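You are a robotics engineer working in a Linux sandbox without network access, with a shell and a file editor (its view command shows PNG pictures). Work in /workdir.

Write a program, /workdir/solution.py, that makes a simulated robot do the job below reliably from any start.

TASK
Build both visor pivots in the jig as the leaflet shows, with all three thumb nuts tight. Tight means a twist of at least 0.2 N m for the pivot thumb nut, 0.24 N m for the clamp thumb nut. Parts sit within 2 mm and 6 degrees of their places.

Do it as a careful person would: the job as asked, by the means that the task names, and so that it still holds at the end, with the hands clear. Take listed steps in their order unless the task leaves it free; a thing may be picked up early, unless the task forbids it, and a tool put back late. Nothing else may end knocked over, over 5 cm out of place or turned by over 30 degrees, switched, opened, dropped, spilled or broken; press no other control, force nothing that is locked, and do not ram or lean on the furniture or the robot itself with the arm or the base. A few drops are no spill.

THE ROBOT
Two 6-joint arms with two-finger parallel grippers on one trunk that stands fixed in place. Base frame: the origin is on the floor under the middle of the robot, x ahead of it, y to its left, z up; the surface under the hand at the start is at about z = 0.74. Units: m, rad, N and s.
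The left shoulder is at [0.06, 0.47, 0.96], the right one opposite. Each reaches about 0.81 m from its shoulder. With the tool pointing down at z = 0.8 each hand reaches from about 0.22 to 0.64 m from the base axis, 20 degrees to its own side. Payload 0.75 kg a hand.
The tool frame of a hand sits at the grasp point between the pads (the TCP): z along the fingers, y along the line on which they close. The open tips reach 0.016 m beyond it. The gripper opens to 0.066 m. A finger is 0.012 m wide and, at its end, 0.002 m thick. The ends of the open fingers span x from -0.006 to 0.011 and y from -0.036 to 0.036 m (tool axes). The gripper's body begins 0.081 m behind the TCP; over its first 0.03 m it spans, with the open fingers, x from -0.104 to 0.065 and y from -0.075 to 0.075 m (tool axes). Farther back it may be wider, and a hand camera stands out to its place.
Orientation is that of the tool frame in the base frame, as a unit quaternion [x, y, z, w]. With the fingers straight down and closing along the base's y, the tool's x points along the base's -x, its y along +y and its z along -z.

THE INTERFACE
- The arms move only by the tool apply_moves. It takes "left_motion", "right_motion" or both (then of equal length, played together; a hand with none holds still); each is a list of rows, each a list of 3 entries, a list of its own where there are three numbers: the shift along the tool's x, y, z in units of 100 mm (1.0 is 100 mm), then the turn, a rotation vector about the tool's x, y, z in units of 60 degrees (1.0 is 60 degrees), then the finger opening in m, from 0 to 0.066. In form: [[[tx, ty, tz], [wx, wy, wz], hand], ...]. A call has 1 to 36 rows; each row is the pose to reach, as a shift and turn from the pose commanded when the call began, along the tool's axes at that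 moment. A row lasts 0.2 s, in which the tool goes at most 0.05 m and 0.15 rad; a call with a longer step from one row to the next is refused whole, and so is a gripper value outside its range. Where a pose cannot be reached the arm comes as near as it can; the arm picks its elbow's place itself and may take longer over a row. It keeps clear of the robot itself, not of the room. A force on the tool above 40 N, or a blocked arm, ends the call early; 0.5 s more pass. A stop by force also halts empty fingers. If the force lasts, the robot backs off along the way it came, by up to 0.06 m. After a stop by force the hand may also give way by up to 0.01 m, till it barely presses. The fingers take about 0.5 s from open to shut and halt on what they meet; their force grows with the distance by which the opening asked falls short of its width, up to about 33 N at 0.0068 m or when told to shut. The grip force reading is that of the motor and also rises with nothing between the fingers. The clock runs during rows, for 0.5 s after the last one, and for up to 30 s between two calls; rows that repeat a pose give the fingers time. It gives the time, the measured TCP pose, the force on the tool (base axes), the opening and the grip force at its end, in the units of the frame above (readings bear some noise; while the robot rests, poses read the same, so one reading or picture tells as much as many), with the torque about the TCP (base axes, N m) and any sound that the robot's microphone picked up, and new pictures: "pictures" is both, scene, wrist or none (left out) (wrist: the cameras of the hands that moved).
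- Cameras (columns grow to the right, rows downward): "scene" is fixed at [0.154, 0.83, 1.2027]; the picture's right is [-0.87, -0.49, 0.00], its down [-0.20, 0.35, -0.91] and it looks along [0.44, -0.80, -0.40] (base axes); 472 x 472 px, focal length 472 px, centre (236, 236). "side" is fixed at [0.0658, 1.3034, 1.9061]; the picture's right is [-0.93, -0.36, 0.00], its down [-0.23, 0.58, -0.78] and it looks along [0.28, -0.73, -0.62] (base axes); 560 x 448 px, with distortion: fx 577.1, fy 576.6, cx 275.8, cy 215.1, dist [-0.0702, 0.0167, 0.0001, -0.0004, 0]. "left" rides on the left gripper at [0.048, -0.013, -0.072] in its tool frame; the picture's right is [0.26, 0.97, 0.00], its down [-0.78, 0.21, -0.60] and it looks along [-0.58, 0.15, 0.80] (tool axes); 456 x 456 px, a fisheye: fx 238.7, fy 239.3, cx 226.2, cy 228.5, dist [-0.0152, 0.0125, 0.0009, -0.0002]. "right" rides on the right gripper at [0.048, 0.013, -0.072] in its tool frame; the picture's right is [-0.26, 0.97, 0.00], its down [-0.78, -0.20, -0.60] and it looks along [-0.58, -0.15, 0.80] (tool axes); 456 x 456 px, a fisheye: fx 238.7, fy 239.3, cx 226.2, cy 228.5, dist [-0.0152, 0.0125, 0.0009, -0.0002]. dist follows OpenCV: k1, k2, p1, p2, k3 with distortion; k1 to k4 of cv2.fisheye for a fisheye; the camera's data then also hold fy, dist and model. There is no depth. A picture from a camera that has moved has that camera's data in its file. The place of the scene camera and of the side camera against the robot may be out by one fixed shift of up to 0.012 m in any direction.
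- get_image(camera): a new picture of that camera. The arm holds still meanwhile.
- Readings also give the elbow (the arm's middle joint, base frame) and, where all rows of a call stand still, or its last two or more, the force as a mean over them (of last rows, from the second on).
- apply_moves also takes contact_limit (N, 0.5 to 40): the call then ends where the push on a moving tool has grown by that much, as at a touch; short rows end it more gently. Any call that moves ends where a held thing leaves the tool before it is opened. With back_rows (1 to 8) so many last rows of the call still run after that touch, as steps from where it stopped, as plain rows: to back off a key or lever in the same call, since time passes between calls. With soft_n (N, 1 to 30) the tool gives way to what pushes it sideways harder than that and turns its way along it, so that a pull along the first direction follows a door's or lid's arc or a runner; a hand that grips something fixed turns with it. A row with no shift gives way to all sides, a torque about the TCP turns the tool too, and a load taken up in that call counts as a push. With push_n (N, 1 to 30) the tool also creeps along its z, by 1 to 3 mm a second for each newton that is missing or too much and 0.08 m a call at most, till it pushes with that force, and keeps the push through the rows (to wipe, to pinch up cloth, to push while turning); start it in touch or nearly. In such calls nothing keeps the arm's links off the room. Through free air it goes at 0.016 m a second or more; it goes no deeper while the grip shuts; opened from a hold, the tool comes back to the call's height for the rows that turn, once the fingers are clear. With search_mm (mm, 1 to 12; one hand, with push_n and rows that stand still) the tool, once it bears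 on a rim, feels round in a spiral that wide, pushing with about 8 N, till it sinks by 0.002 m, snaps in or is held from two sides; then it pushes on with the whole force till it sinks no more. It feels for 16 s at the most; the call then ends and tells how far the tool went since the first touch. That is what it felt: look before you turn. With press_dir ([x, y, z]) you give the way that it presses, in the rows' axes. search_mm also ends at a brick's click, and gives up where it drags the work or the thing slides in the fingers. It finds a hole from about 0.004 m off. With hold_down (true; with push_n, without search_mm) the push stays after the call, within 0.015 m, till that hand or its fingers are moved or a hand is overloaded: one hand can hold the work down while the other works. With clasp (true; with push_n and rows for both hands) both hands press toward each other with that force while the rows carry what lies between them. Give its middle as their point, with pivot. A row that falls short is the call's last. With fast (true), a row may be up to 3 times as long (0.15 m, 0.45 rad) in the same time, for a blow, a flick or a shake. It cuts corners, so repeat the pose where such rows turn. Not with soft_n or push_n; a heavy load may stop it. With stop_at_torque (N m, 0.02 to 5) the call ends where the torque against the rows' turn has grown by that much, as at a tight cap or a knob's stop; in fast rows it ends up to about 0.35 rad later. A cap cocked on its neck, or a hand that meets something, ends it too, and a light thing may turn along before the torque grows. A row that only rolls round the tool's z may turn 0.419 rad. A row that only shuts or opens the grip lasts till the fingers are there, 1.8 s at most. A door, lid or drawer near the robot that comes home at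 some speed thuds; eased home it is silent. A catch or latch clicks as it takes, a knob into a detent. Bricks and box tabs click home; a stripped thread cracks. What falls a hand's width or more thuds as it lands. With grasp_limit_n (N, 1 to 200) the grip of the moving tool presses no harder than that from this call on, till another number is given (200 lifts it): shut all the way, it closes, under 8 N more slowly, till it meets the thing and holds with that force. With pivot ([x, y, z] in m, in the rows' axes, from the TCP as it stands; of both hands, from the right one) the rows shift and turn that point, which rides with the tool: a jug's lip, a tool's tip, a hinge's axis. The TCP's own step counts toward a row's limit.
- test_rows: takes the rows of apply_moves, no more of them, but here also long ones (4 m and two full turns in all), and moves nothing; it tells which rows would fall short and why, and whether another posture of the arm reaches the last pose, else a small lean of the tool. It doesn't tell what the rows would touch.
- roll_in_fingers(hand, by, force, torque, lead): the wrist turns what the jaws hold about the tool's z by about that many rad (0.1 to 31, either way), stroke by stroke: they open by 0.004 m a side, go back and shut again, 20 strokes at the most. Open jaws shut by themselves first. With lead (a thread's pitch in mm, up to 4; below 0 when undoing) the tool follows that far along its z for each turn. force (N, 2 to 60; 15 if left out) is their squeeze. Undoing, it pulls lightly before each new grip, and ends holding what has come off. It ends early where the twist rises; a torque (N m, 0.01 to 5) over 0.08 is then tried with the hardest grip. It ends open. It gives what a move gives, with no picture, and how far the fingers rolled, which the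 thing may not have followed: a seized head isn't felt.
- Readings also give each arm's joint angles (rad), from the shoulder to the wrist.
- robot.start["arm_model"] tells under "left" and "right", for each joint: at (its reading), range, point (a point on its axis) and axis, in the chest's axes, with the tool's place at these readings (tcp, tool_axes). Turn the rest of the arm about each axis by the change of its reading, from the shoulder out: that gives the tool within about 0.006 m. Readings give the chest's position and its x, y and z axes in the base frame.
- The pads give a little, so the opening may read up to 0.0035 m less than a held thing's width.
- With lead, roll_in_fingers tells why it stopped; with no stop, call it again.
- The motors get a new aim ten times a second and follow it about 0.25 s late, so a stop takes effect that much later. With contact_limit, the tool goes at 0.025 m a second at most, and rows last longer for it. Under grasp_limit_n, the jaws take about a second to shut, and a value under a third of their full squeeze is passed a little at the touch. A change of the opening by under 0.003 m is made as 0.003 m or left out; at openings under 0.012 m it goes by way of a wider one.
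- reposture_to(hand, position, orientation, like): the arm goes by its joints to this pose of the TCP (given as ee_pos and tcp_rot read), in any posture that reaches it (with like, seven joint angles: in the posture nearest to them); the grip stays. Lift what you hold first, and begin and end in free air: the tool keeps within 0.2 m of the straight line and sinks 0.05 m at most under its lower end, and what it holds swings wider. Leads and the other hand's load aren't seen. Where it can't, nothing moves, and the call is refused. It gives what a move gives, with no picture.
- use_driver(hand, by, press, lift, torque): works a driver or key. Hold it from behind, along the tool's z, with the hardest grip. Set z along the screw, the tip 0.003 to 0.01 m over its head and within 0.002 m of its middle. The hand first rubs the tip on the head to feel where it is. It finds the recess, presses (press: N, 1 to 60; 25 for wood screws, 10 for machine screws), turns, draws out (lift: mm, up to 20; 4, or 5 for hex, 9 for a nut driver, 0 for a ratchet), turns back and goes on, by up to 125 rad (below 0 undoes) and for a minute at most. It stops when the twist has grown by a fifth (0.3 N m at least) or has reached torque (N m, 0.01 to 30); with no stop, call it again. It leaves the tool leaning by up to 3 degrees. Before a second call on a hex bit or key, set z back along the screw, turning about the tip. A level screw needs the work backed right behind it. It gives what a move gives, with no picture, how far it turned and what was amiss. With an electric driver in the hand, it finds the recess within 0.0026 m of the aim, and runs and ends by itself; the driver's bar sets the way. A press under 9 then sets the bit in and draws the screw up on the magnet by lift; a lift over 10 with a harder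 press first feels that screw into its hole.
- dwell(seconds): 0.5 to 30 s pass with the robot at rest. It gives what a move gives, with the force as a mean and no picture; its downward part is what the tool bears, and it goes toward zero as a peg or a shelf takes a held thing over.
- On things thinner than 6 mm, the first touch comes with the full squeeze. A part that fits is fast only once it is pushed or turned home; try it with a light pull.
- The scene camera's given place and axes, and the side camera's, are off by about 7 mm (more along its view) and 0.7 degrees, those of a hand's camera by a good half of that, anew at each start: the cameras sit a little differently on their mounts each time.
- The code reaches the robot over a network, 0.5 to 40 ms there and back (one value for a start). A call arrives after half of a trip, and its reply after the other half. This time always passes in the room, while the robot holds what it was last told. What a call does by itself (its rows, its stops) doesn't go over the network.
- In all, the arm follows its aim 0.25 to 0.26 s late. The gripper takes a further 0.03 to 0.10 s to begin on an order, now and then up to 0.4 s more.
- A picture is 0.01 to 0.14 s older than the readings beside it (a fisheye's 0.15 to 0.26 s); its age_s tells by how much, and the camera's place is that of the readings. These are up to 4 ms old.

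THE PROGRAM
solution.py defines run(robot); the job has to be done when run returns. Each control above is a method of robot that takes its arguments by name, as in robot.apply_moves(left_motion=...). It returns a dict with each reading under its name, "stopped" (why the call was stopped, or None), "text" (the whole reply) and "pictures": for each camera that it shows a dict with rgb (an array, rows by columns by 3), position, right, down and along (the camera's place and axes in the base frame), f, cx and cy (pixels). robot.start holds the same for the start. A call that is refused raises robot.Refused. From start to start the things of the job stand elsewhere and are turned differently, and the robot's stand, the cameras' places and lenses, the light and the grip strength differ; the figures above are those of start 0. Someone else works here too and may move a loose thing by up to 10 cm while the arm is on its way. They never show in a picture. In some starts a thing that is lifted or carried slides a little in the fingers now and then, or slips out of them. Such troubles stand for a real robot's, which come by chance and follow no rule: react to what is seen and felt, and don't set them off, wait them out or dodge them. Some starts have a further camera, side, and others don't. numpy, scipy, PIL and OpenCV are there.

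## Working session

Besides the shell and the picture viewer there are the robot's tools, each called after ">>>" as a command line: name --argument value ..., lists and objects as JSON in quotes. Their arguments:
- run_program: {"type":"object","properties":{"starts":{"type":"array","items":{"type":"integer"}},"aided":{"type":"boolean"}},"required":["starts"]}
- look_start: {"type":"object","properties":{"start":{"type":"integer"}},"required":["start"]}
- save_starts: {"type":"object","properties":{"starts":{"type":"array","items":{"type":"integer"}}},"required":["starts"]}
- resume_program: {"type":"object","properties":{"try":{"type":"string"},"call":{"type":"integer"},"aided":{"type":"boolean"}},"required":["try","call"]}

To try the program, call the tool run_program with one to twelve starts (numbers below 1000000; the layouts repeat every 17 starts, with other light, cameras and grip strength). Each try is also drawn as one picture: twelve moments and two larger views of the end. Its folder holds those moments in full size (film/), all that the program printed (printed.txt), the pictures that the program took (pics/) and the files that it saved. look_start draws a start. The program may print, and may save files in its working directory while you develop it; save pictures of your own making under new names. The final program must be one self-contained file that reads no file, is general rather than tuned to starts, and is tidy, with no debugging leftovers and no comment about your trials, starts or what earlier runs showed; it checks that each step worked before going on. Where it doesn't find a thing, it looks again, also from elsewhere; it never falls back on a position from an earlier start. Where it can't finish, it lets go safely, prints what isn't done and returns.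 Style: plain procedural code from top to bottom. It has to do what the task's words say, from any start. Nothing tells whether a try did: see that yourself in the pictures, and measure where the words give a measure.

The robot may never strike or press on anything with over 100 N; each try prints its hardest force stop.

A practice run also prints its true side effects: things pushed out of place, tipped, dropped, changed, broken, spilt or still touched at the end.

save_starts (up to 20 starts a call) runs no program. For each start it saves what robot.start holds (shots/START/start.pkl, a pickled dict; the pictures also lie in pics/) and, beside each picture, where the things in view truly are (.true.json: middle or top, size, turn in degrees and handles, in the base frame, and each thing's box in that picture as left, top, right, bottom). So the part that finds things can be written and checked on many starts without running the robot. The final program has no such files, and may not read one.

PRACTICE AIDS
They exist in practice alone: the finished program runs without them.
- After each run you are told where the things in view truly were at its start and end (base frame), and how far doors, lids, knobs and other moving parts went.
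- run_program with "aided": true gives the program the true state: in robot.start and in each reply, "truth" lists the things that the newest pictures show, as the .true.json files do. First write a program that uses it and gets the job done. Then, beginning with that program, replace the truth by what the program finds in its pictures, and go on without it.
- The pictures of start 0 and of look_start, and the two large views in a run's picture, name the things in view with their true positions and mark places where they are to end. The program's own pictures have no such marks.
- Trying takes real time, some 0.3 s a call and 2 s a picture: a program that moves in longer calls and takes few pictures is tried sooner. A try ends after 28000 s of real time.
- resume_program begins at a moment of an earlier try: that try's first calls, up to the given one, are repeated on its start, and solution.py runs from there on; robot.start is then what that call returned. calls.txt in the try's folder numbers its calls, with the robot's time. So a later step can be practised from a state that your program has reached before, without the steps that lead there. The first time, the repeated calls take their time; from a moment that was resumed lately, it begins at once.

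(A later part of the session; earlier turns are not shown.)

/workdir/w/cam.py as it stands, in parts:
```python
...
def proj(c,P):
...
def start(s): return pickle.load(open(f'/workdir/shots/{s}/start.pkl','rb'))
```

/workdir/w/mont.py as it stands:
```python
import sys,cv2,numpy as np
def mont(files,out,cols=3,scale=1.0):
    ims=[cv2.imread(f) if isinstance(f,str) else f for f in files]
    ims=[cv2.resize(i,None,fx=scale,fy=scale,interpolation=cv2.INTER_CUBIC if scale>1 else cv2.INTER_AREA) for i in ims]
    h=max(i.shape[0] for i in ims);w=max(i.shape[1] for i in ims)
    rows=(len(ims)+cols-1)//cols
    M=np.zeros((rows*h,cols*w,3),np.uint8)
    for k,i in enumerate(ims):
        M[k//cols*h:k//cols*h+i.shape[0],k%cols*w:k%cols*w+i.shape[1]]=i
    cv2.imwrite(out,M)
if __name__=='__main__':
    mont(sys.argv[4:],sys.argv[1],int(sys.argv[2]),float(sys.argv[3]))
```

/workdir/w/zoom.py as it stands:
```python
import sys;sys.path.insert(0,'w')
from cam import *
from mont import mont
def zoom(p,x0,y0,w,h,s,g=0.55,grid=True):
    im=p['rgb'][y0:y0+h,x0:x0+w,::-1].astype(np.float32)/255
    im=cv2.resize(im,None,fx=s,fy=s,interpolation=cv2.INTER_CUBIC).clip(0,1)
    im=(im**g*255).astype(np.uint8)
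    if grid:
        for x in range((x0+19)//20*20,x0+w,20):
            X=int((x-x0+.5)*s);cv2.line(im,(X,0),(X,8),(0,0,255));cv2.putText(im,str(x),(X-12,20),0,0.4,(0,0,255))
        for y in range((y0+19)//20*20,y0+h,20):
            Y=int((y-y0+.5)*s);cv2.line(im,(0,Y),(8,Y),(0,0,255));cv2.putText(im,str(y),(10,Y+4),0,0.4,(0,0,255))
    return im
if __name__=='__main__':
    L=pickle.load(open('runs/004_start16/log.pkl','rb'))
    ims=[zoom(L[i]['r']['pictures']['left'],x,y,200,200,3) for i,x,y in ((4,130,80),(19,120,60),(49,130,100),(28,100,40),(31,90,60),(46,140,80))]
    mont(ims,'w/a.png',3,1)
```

```bash
cd /workdir; grep -E " push |pivot jig" runs/006_start16/dbg.txt | cut -c1-150; grep -c short runs/006_start16/dbg.txt; cat > w/z3.py <<'E'
import sys;sys.path.insert(0,'w')
from zoom import *
L=pickle.load(open('runs/006_start16/log.pkl','rb'))
E=[e for e in L if e['tag']=='leaf']
mont([e['r']['pictures']['left']['rgb'][::-1,::-1,::-1][170:430,70:400] for e in E[::4]],'w/a.png',4,1)
E
python3 w/z3.py
```

```text
3 push left t 4.8 cmd [0.535 0.165 0.765] err [-0.1  1.7 -3.1] [0.46 0.46 0.  ] F [3.7, -1.7, 2.6] T [0.15, 0.16, -0.03] o 0.0 25.3 None ["left joints
4 push left t 5.9 cmd [0.531 0.165 0.765] err [ -1.7   2.8 -11. ] [0.8  1.03 0.  ] F [12.6, -7.5, 5.1] T [0.16, 0.22, 0.0] o 0.0 26.1 None ["left join
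5 push left t 7.0 cmd [0.527 0.165 0.765] err [  1.1   3.4 -10.9] [0.46 0.57 0.11] F [16.5, -8.7, 3.1] T [0.01, 0.17, -0.02] o 0.0 25.8 None ["left jo
6 push left t 8.1 cmd [0.523 0.165 0.765] err [  1.9   4.6 -10.9] [0.46 0.46 0.23] F [13.7, -6.5, 1.7] T [-0.01, 0.04, -0.03] o 0.0 25.4 None ["left j
7 push left t 9.2 cmd [0.519 0.165 0.765] err [  2.7   5.6 -10.8] [0.57 0.46 0.34] F [18.5, -9.0, 2.1] T [0.07, 0.3, 0.03] o 0.0 25.7 None ["left join
8 push left t 10.3 cmd [0.515 0.165 0.765] err [  5.6   5.9 -10.5] [ 0.34 -0.11  0.46] F [24.5, -11.1, -0.3] T [0.07, 0.32, 0.03] o 0.0 25.6 None ["le
9 push left t 11.5 cmd [0.511 0.165 0.765] err [  6.7   7.  -10.5] [ 0.46 -0.11  0.69] F [24.6, -11.6, -1.1] T [0.04, 0.31, 0.02] o 0.0 25.8 None ["le
10 push left t 12.6 cmd [0.507 0.165 0.765] err [  9.    8.  -10.3] [ 0.34 -0.23  0.92] F [23.5, -9.7, -0.3] T [0.04, 0.33, 0.11] o 0.0 25.4 None ["le
11 push left t 13.7 cmd [0.503 0.165 0.765] err [  9.1   9.2 -10.1] [ 0.46 -0.23  1.03] F [23.2, -8.3, -1.0] T [0.02, 0.28, 0.08] o 0.0 25.3 None ["le
12 push left t 14.8 cmd [0.499 0.165 0.765] err [ 10.1  10.1 -10.2] [ 0.46 -0.34  1.15] F [24.5, -7.3, -1.5] T [0.03, 0.32, 0.12] o 0.0 25.6 None ["le
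13 push left t 15.9 cmd [0.495 0.165 0.765] err [ 10.9  11.2 -10.3] [ 0.57 -0.23  1.38] F [24.3, -7.3, -1.9] T [-0.02, 0.3, 0.19] o 0.0 25.8 None ["le
14 push left t 17.0 cmd [0.491 0.165 0.765] err [11.3 11.9 -9.9] [ 0.57 -0.23  1.49] F [25.6, -7.4, -1.4] T [0.03, 0.31, 0.15] o 0.0 25.7 None ["left 
15 push left t 18.1 cmd [0.487 0.165 0.765] err [ 12.2  12.5 -10. ] [ 0.57 -0.23  1.49] F [23.6, -6.6, 0.4] T [0.02, 0.29, 0.18] o 0.0 25.4 None ["lef
16 push left t 19.3 cmd [0.483 0.165 0.765] err [12.6 13.3 -9.8] [ 0.69 -0.34  1.6 ] F [24.7, -5.7, -0.3] T [0.0, 0.31, 0.14] o 0.0 25.8 None ["left j
17 push left t 20.4 cmd [0.479 0.165 0.765] err [14.1 13.6 -9.7] [ 0.69 -0.34  1.6 ] F [24.2, -5.9, -0.6] T [-0.01, 0.29, 0.18] o 0.0 25.4 None ["left
18 push left t 21.5 cmd [0.475 0.165 0.765] err [13.6 14.2 -9.4] [ 0.69 -0.46  1.6 ] F [22.9, -4.3, 0.4] T [-0.02, 0.3, 0.18] o 0.0 25.6 None ["left j
19 push left t 22.6 cmd [0.471 0.165 0.765] err [13.9 14.7 -9.6] [ 0.92 -0.34  1.6 ] F [23.4, -3.6, -0.7] T [-0.01, 0.2, 0.14] o 0.0 25.7 None ["left 
20 push left t 23.5 cmd [0.471 0.165 0.765] err [13.4 14.7 -9.6] [ 0.92 -0.34  1.49] F [21.9, -2.5, -0.7] T [-0.03, 0.22, 0.12] o 0.0 25.2 None ["left
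{'name': 'pivot jig', 'centre': [0.443, 0.052, 0.761], 'size': [0.26, 0.1, 0.043], 'yaw': -81.0, 'tilt': 0, 'foot_top_z': [0.74, 0.783]}
0
```

View /workdir/w/a.png

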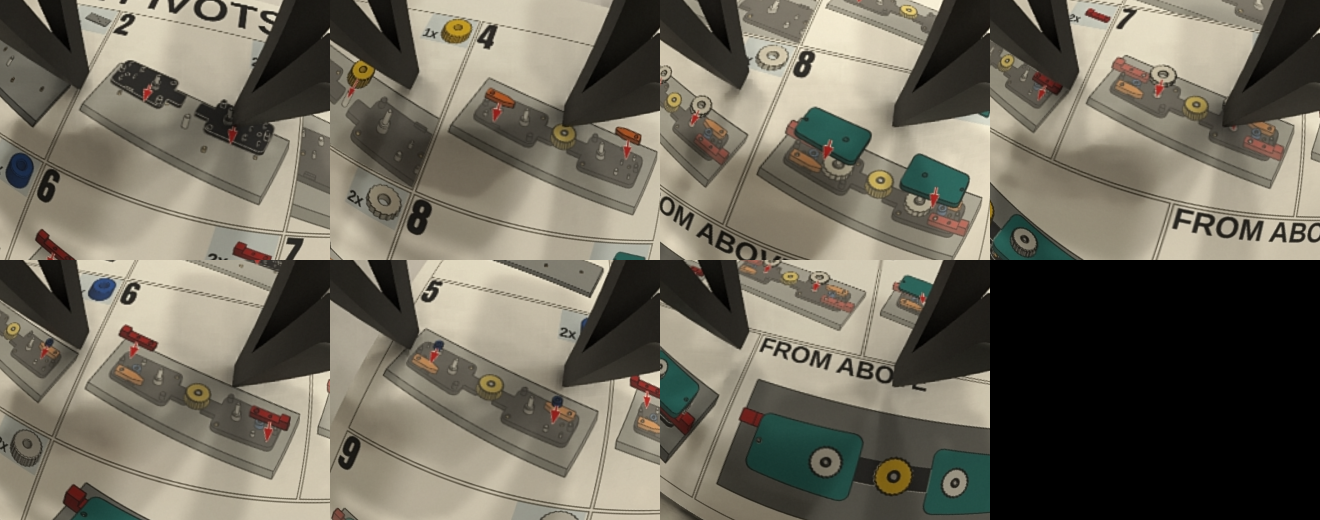

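```bash
cd /workdir; cat > w/sr.py <<'E'
import sys;sys.path.insert(0,'w')
from cam import *
from mont import mont
L=pickle.load(open('runs/006_start16/log.pkl','rb'))
print({t['name']:t for e in L for t in e['r'].get('truth',[]) if 'board' in t['name'] or 'leaf' in t['name']})
L2=pickle.load(open('runs/004_start16/log.pkl','rb'))
print({t['name']:(t['centre'],t['size']) for e in L2 for t in e['r'].get('truth',[]) if not any(k in t['name'] for k in('nut','plate','pawl','buffer','cover','wheel','catch'))})
E=[e['r']['pictures']['left'] for e in L if e['tag']=='leaf']
n=np.array([-0.9,-0.03,0.436]);u=np.array([0.03,-1,0.]);v=np.cross(n,u);c=np.array([0.727,0.303,0.873])
def rect(p,a,b,s=9000):
    X,Y=np.meshgrid(np.arange(-.055,.055,1/s),np.arange(.04,-.04,-1/s))
    P=c+u*(a+X.reshape(-1,1))+v*(b+Y.reshape(-1,1));q=proj(p,P).reshape(*X.shape,2).astype(np.float32)
    return cv2.remap(p['rgb'][...,::-1].astype(np.float32),q[...,0],q[...,1],cv2.INTER_LANCZOS4)
out=[]
for k,(a,b) in ((1,(0.145,0.05)),(5,(-0.14,-0.025)),(4,(-0.045,-0.025)),(3,(0.05,-0.025))):
    I=[rect(p,a,b) for p in E[4*k:4*k+4]];g=lambda i:cv2.GaussianBlur(i.mean(2),(0,0),2)-cv2.GaussianBlur(i.mean(2),(0,0),15)
    acc=[I[0]];m=np.zeros(I[0].shape[:2],np.uint8);m[200:-100,100:-100]=1
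    for i in I[1:]:
        try:
            (dx,dy),_=cv2.phaseCorrelate(g(I[0])*m,g(i)*m);H=np.eye(3,dtype=np.float32);H[0,2]=dx;H[1,2]=dy
            cc,H=cv2.findTransformECC(g(I[0]),g(i),H,cv2.MOTION_HOMOGRAPHY,(3,100,1e-6),m,1);print(k,cc)
            if cc>.7:acc.append(cv2.warpPerspective(i,H,i.shape[1::-1],flags=cv2.INTER_CUBIC|cv2.WARP_INVERSE_MAP))
        except cv2.error:pass
    A=np.mean(acc,0);A=A+1.0*(A-cv2.GaussianBlur(A,(0,0),4));out.append((A*1.25).clip(0,255).astype(np.uint8)[100:])
mont(out,'w/a.png',2,1)
E
python3 w/sr.py
```

```text
{'grey parts board': {'name': 'grey parts board', 'centre': [0.44, 0.355, 0.744], 'size': [0.24, 0.25, 0.008], 'yaw': -90.0, 'tilt': 0, 'foot_top_z': [0.74, 0.748]}, 'visor pivot leaflet': {'name': 'visor pivot leaflet', 'centre': [0.727, 0.303, 0.873], 'size': [0.42, 0.193, 0.265], 'yaw': -88.0, 'tilt': 0, 'foot_top_z': [0.74, 1.005]}}
{'pivot jig': ([0.46, 0.05, 0.761], [0.26, 0.1, 0.043]), 'grey parts board': ([0.44, 0.355, 0.744], [0.24, 0.25, 0.008]), 'cream parts board': ([0.44, -0.255, 0.744], [0.24, 0.25, 0.008]), 'clamp flange': ([0.68, -0.15, 0.837], [0.036, 0.036, 0.009])}
5 0.9944955446071552
5 0.9259037745218565
4 0.934920180118027
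3 0.9623909788726049
3 0.9476361772525274
```

View /workdir/w/a.png

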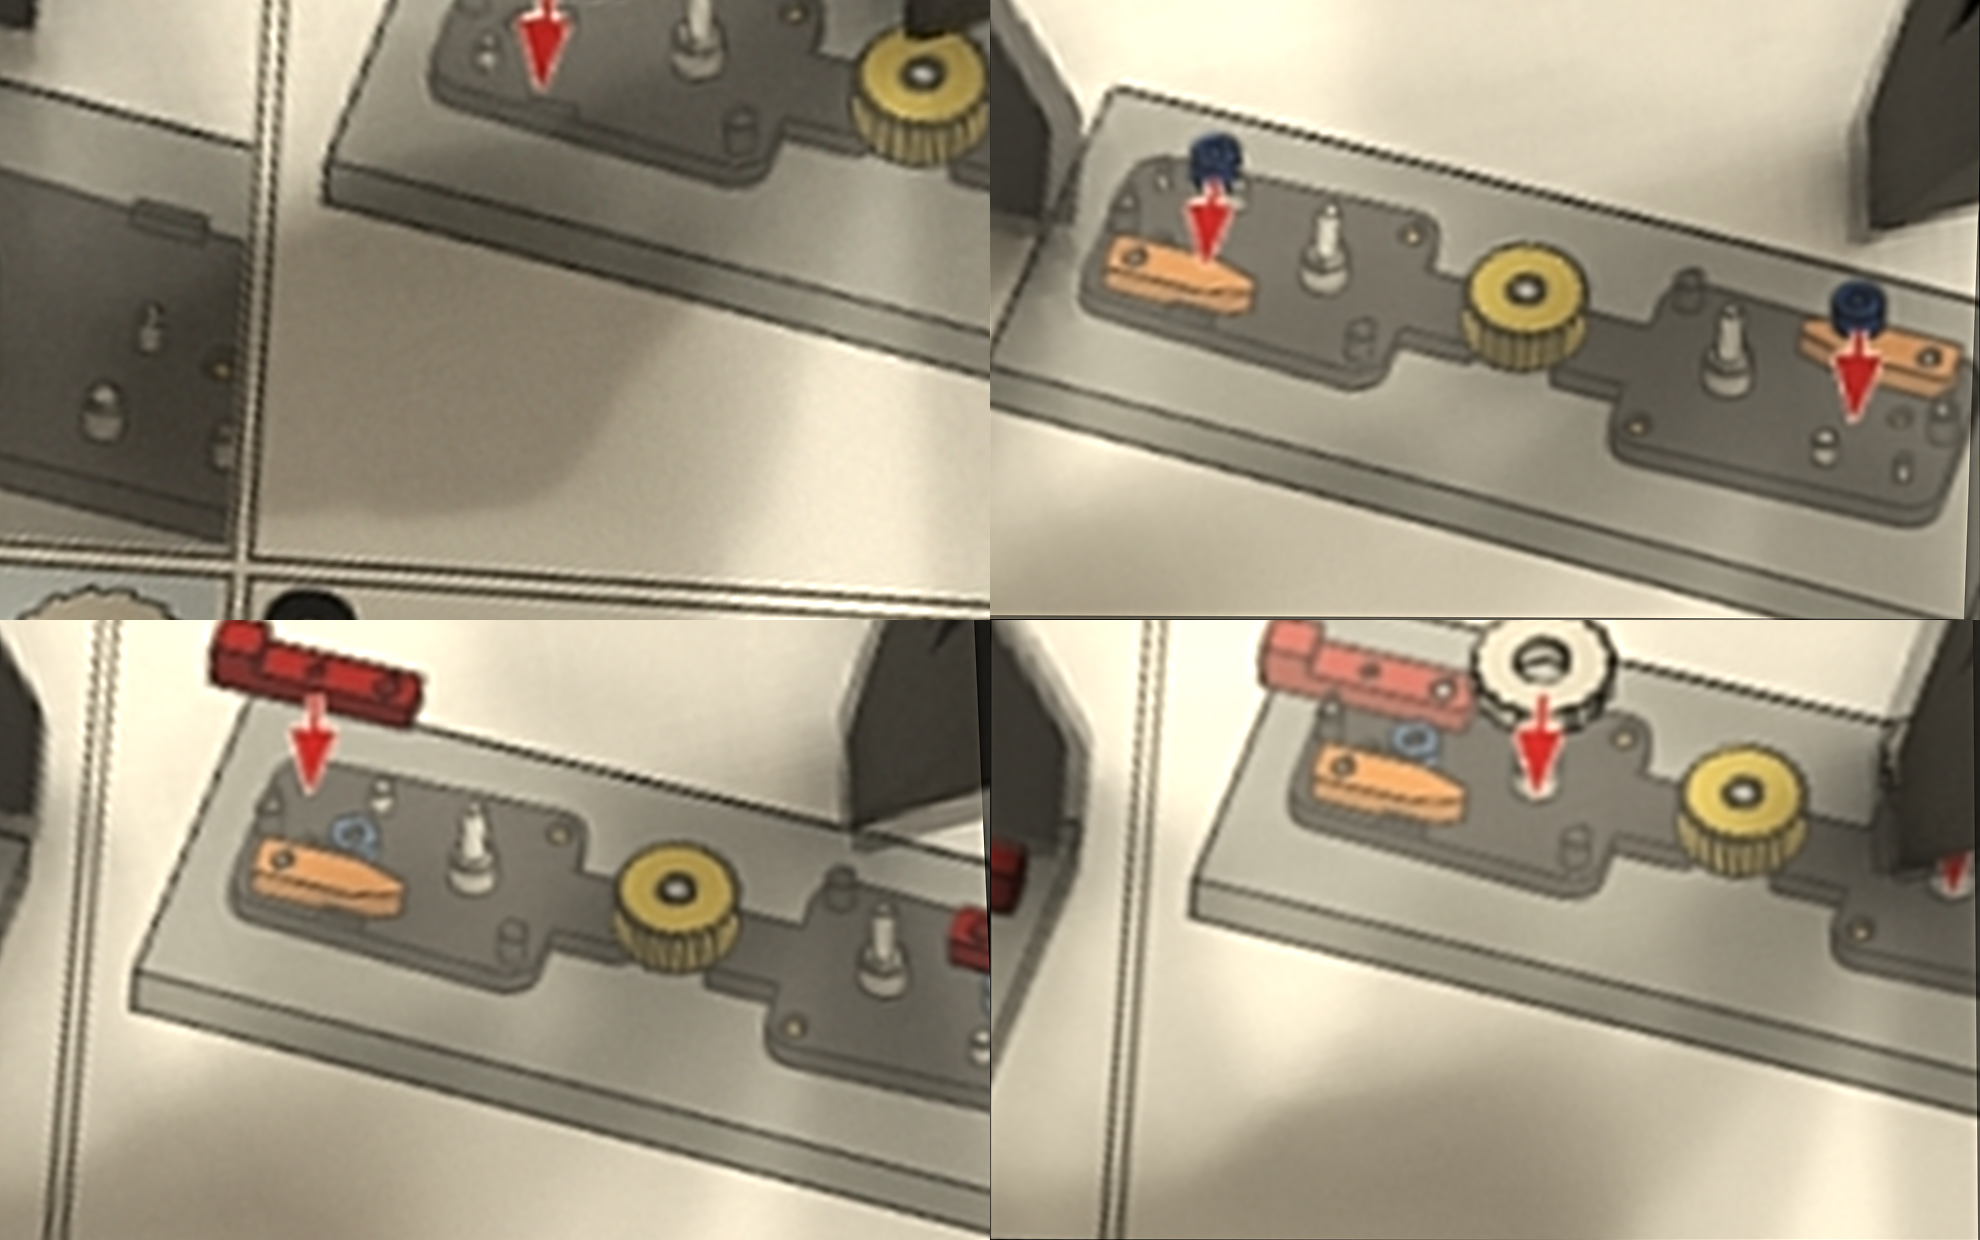

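```bash
cd /workdir
cat > w/z4.py <<'E'
import sys;sys.path.insert(0,'w')
from zoom import *
L=pickle.load(open('runs/005_start16/log.pkl','rb'))
E=[e for e in L if e['tag']=='fing'];print([e['r']['left_opening'] for e in E])
mont([zoom(E[i]['r']['pictures']['left'],0,130,456,326,2,.5) for i in (0,2,5,7)],'w/a.png',2,1)
ims=[]
for s in range(17):
    p=start(s)['pictures'];X,Y=np.meshgrid(np.arange(.1,.9,.003),np.arange(.75,-.65,-.003),indexing='ij')
    P=np.c_[X[::-1].ravel(),Y.ravel(),np.full(X.size,.744)];c=p['side'];q=proj(c,P).reshape(*X.shape,2).astype(np.float32)
    im=cv2.remap(c['rgb'][...,::-1].copy(),q[...,0],q[...,1],cv2.INTER_LINEAR);im=(im*(150/np.median(im[100:200,150:300]))).clip(0,255).astype(np.uint8)
    px=lambda x,y:(int((.75-y)/.003),int((.9-x)/.003))
    for sy in(.47,-.47):cv2.circle(im,px(.06,sy),int(.58/.003),(0,0,255),1)
    cv2.putText(im,str(s),(3,14),0,0.5,(0,255,255),1);ims.append(im[:240])
mont(ims,'w/b.png',4,1)
E
python3 w/z4.py
```

```text
[0.0, 0.008, 0.012, 0.02, 0.026, 0.037, 0.055, 0.066]
```

View /workdir/w/a.png

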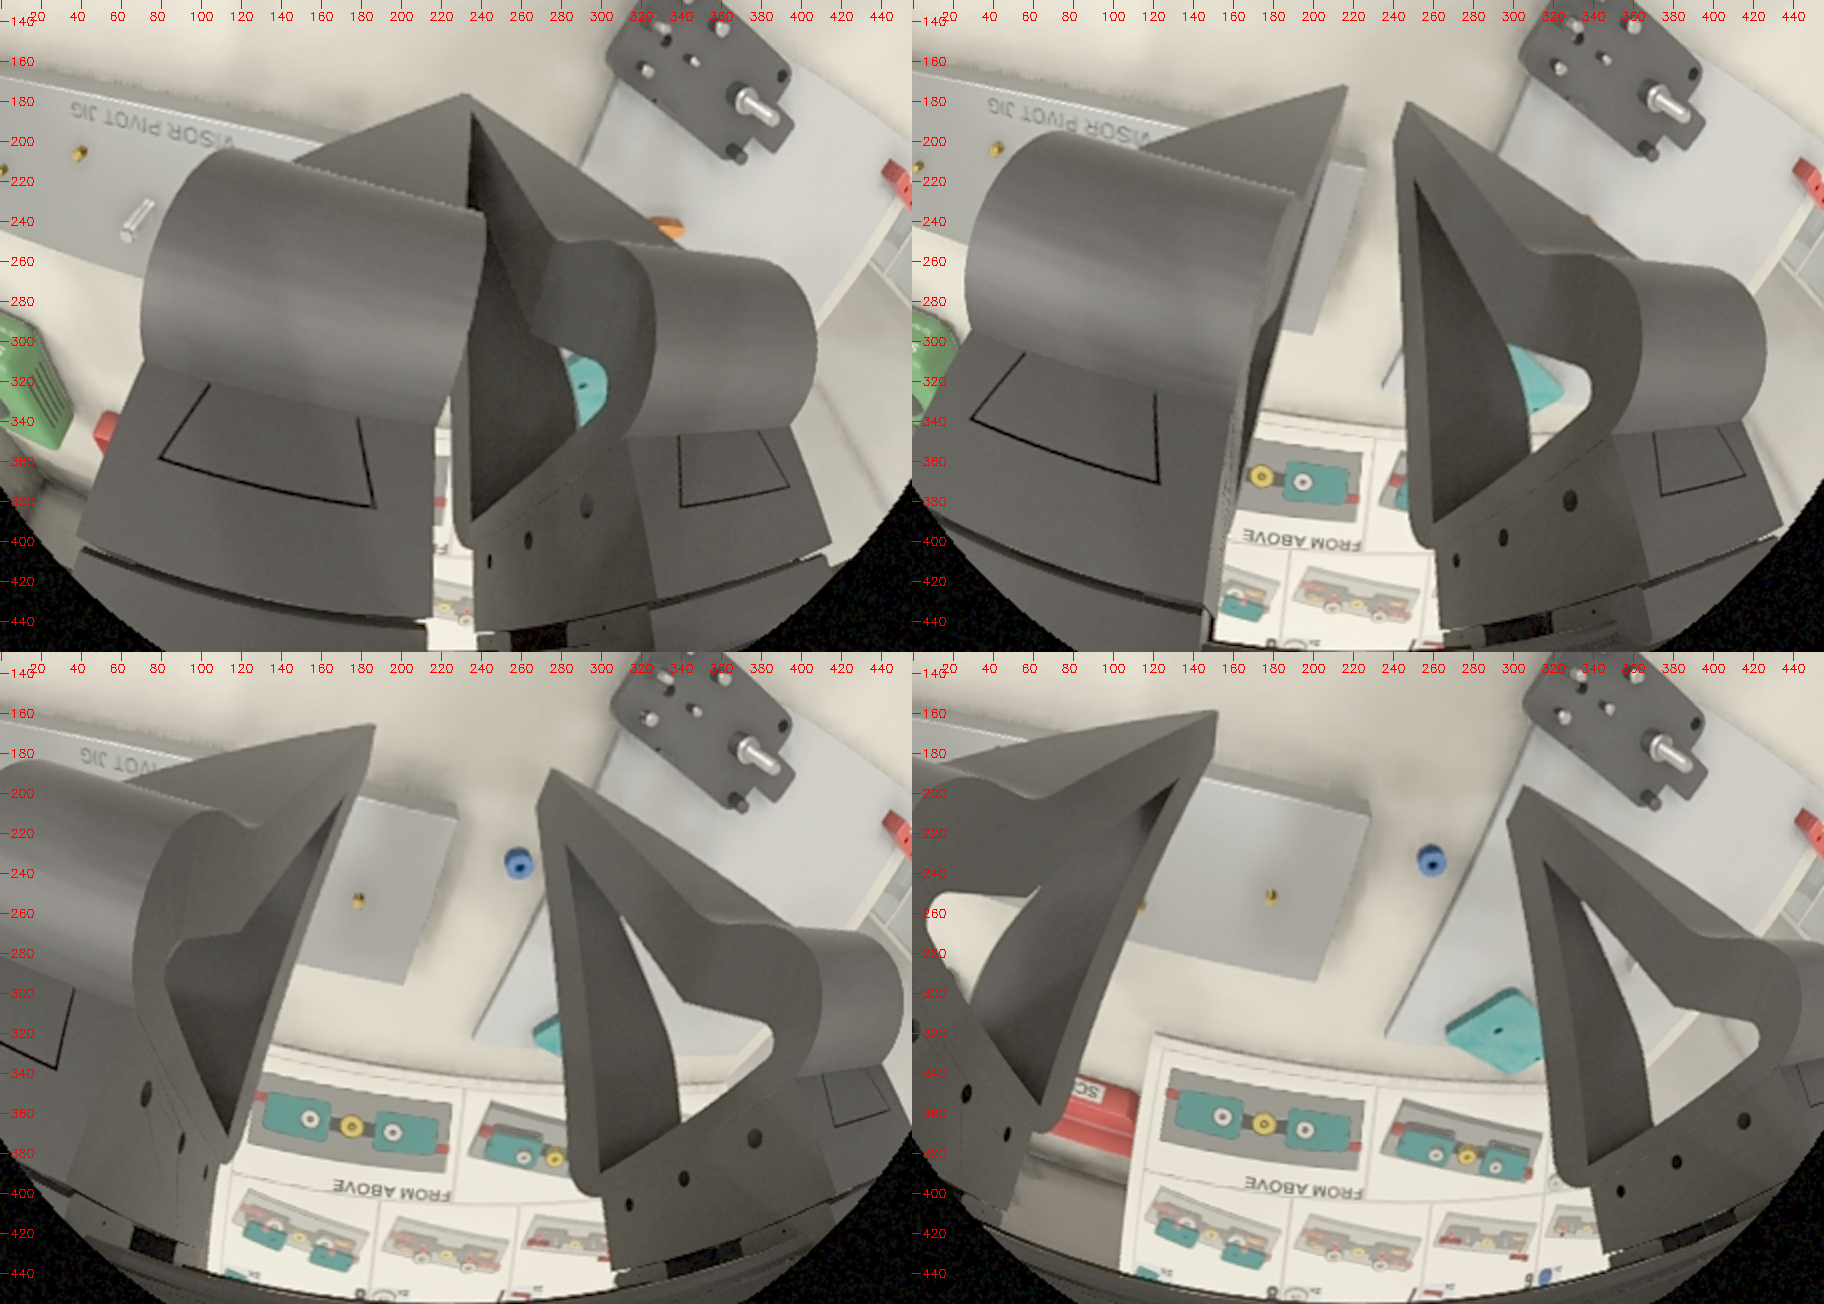

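View /workdir/w/b.png

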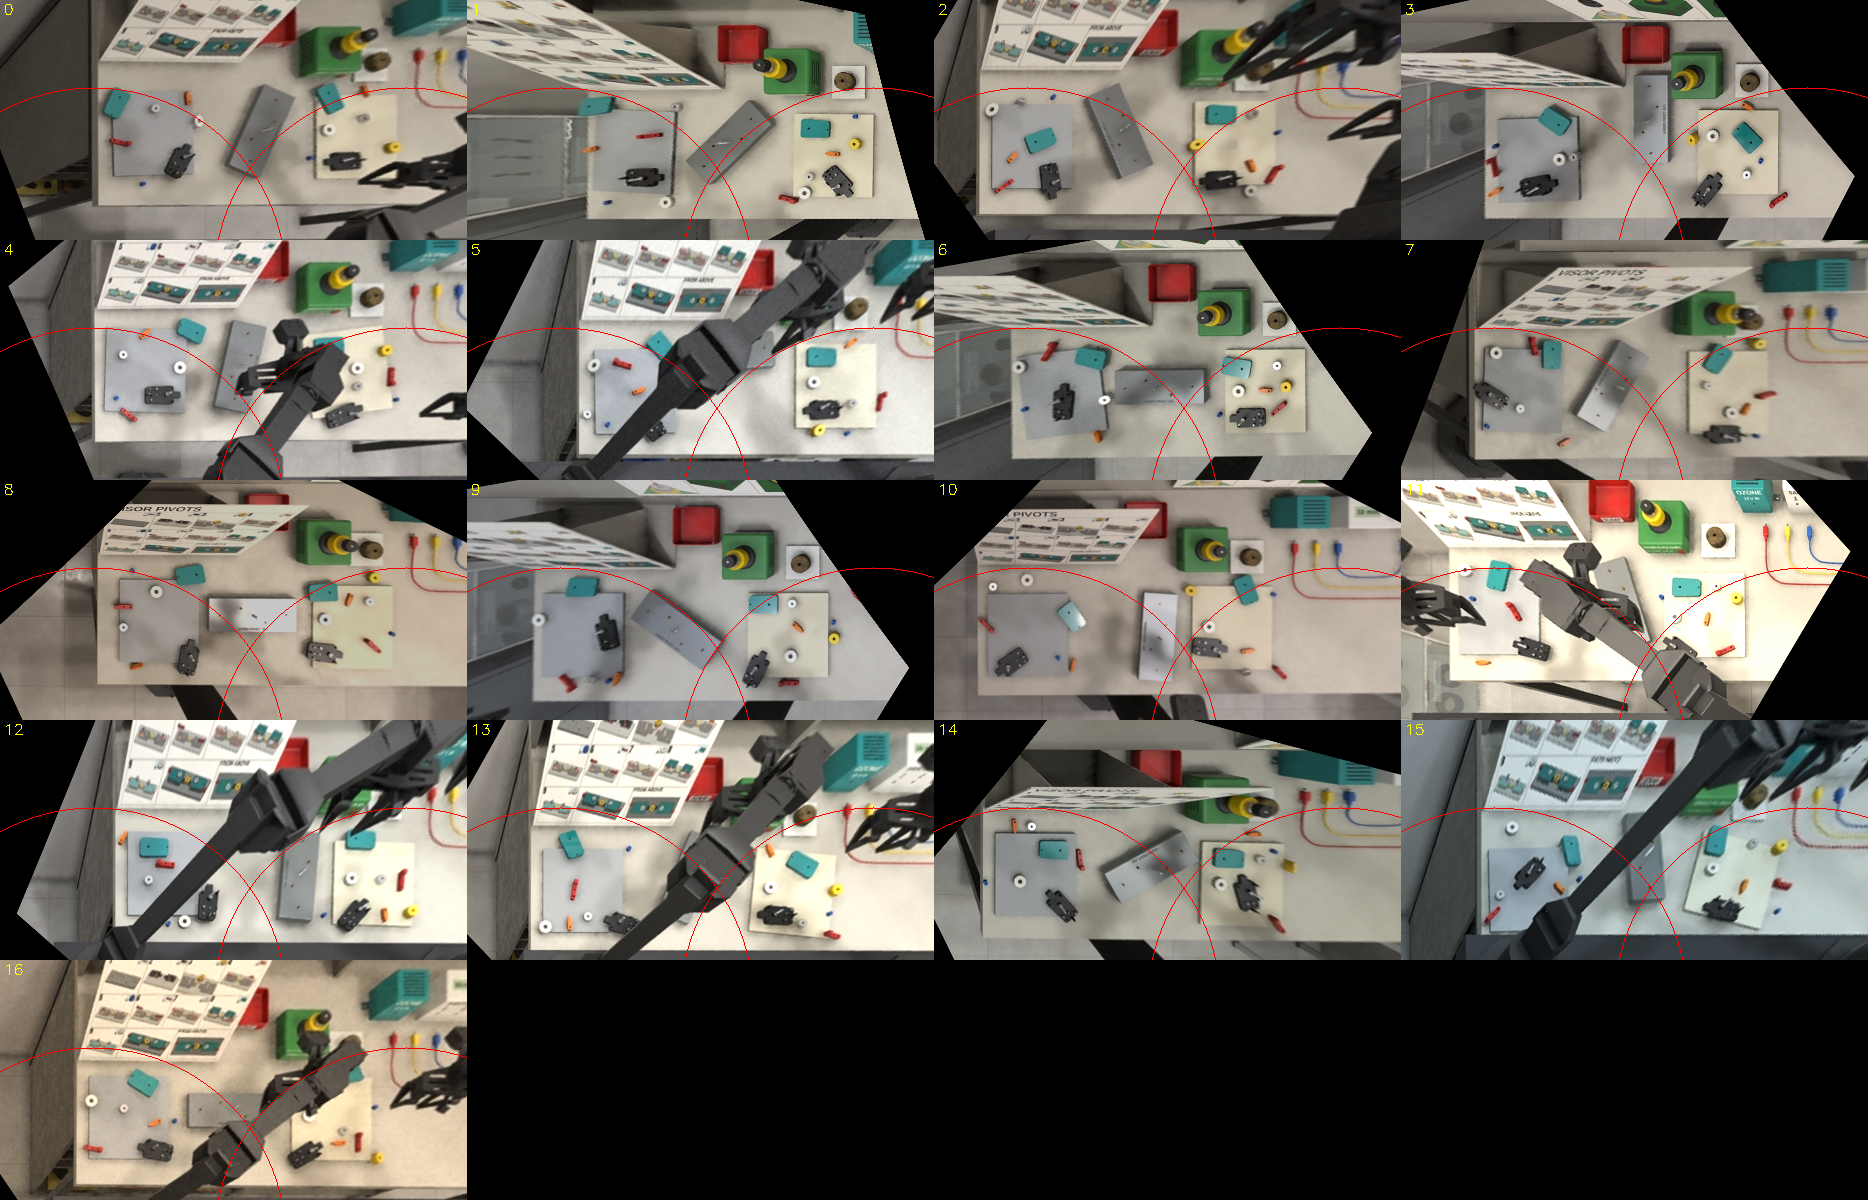

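```bash
cd /workdir; ls; ls w; cat w/kin.py; cat w/base.py
```

```text
pics
runs
shots
solution.py
start0
w
a.png
an1.py
b.png
ba1.py
base.py
cal1.py
cam.py
dims1.py
dims2.py
dims3.py
dims4.py
edge0.py
jigfit.pkl
kin.py
leaf.py
look.py
mont.py
platefit.pkl
runs
show.py
sr.py
tab.py
w
z2.py
z3.py
z4.py
zoom.py
import numpy as np
from scipy.spatial.transform import Rotation as Rot
JJ=[0,1,3,4,5,6]
class Arm:
    def __init__(s,start,h):
        m=start['arm_model'][h]
        s.at=np.array(m['at'])[JJ]; s.pt=np.array(m['point'])[JJ]+np.array([0,0,0.96]); s.ax=np.array(m['axis'])[JJ]
        s.ax/=np.linalg.norm(s.ax,axis=1)[:,None]
        s.tcp=np.array(m['tcp'])+np.array([0,0,0.96]); s.R=Rot.from_matrix(np.array(m['tool_axes']).T).as_matrix()
    def fk(s,q,jac=False):
        R=np.eye(3);t=np.zeros(3);A=[];P=[]
        for i in range(6):
            A.append(R@s.ax[i]);P.append(R@s.pt[i]+t)
            Ri=Rot.from_rotvec(s.ax[i]*(q[i]-s.at[i])).as_matrix()
            t=t+R@(s.pt[i]-Ri@s.pt[i]);R=R@Ri
        p=R@s.tcp+t;Rt=R@s.R
        if not jac: return p,Rt
        A=np.array(A);P=np.array(P)
        return p,Rt,np.r_[np.cross(A,p-P).T,A.T]
    def ik(s,p,R,q):
        q=np.array(q,float)
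        for _ in range(30):
            a,B,J=s.fk(q,True)
            e=np.r_[p-a,Rot.from_matrix(R@B.T).as_rotvec()]
            d=np.linalg.solve(J.T@J+1e-8*np.eye(6),J.T@e); q=q+d*min(1,0.3/max(abs(d).max(),1e-9))
            if abs(d).max()<1e-7:break
        return q
import numpy as np, cv2, pickle, time
from scipy.spatial.transform import Rotation as Rot
DOWN=np.array([[-1.,0,0],[0,1,0],[0,0,-1]])
def Rv(v): return Rot.from_rotvec(v).as_matrix()
def Rz(a): return Rv([0,0,a])
def Ry(a): return Rv([0,a,0])
def Rx(a): return Rv([a,0,0])
S={}
LOG=[]
OUT=open('dbg.txt','w')
def say(*a): print(*a,file=OUT,flush=True)
def init(robot):
    S['robot']=robot; S['last']=robot.start
    for h in ('left','right'):
        S[h]={'p':np.array(robot.start[h+'_ee_pos']),'R':DOWN.copy(),'o':0.066,'A':Arm(robot.start,h)}
        S[h]['q']=S[h]['A'].at.copy()
    LOG.append(dict(tag='start',h=None,r=robot.start))
def meas(h,r=None):
    r=r or S['last']
    return np.array(r[h+'_ee_pos']),Rot.from_quat(r[h+'_tcp_rot']).as_matrix()
def qm(h): return np.array(S['last'][h+'_joint angles'])[JJ]
def rows(h,p,R,o,step=0.045,rs=0.14,hold=0):
    c=S[h]; dp=c['R'].T@(np.array(p)-c['p']); w=Rot.from_matrix(c['R'].T@R).as_rotvec()
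    n=max(1,int(np.ceil(np.linalg.norm(dp)/step)),int(np.ceil(np.linalg.norm(w)/rs)))
    out=[[list(dp*k/n*10),list(w*k/n/(np.pi/3)),o] for k in range(1,n+1)]
    return out+[out[-1]]*hold
def note(tag,h,r):
    S['last']=r; c=S[h]; mp,mR=meas(h)
    say(len(LOG),tag,h,'t',r['time'],'cmd',c['p'].round(4),'err',((mp-c['p'])*1e3).round(1),np.degrees(Rot.from_matrix(mR@c['R'].T).as_rotvec()).round(2),'F',r[h+'_ft_force'],'T',r[h+'_torque'],'o',r[h+'_opening'],r[h+'_grip_force'],r['stopped'],[l for l in r['text'].split('\n') if not l.startswith(('left_','right_','time','chest'))])
    LOG.append(dict(tag=tag,h=h,p=c['p'],R=c['R'],r=r))
def go(h,p=None,R=None,o=None,step=0.045,rs=0.14,hold=0,tag='',**kw):
    c=S[h]
    p=c['p'] if p is None else np.array(p,float); R=c['R'] if R is None else R; o=c['o'] if o is None else o
    r=S['robot'].apply_moves(**{h+'_motion':rows(h,p,R,o,step,rs,hold)},**kw)
    c.update(p=p,R=R,o=o); note(tag,h,r)
    return r
def sync(h,p,R):
    r=S['robot'].reposture_to(hand=h,position=list(p),orientation=list(Rot.from_matrix(R).as_quat()),like=S['last'][h+'_joint angles'])
    S[h].update(p=np.array(p),R=R); note('sync',h,r)
def reach_ok(h,p,R):
    w=np.array(p)-R[:,2]*0.1997; sh=np.array([0.06,0.47 if h=='left' else -0.47,0.96])
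    return np.linalg.norm(w-sh)<0.595
def save(name='log.pkl'):
    pickle.dump(LOG,open(name,'wb'))
```

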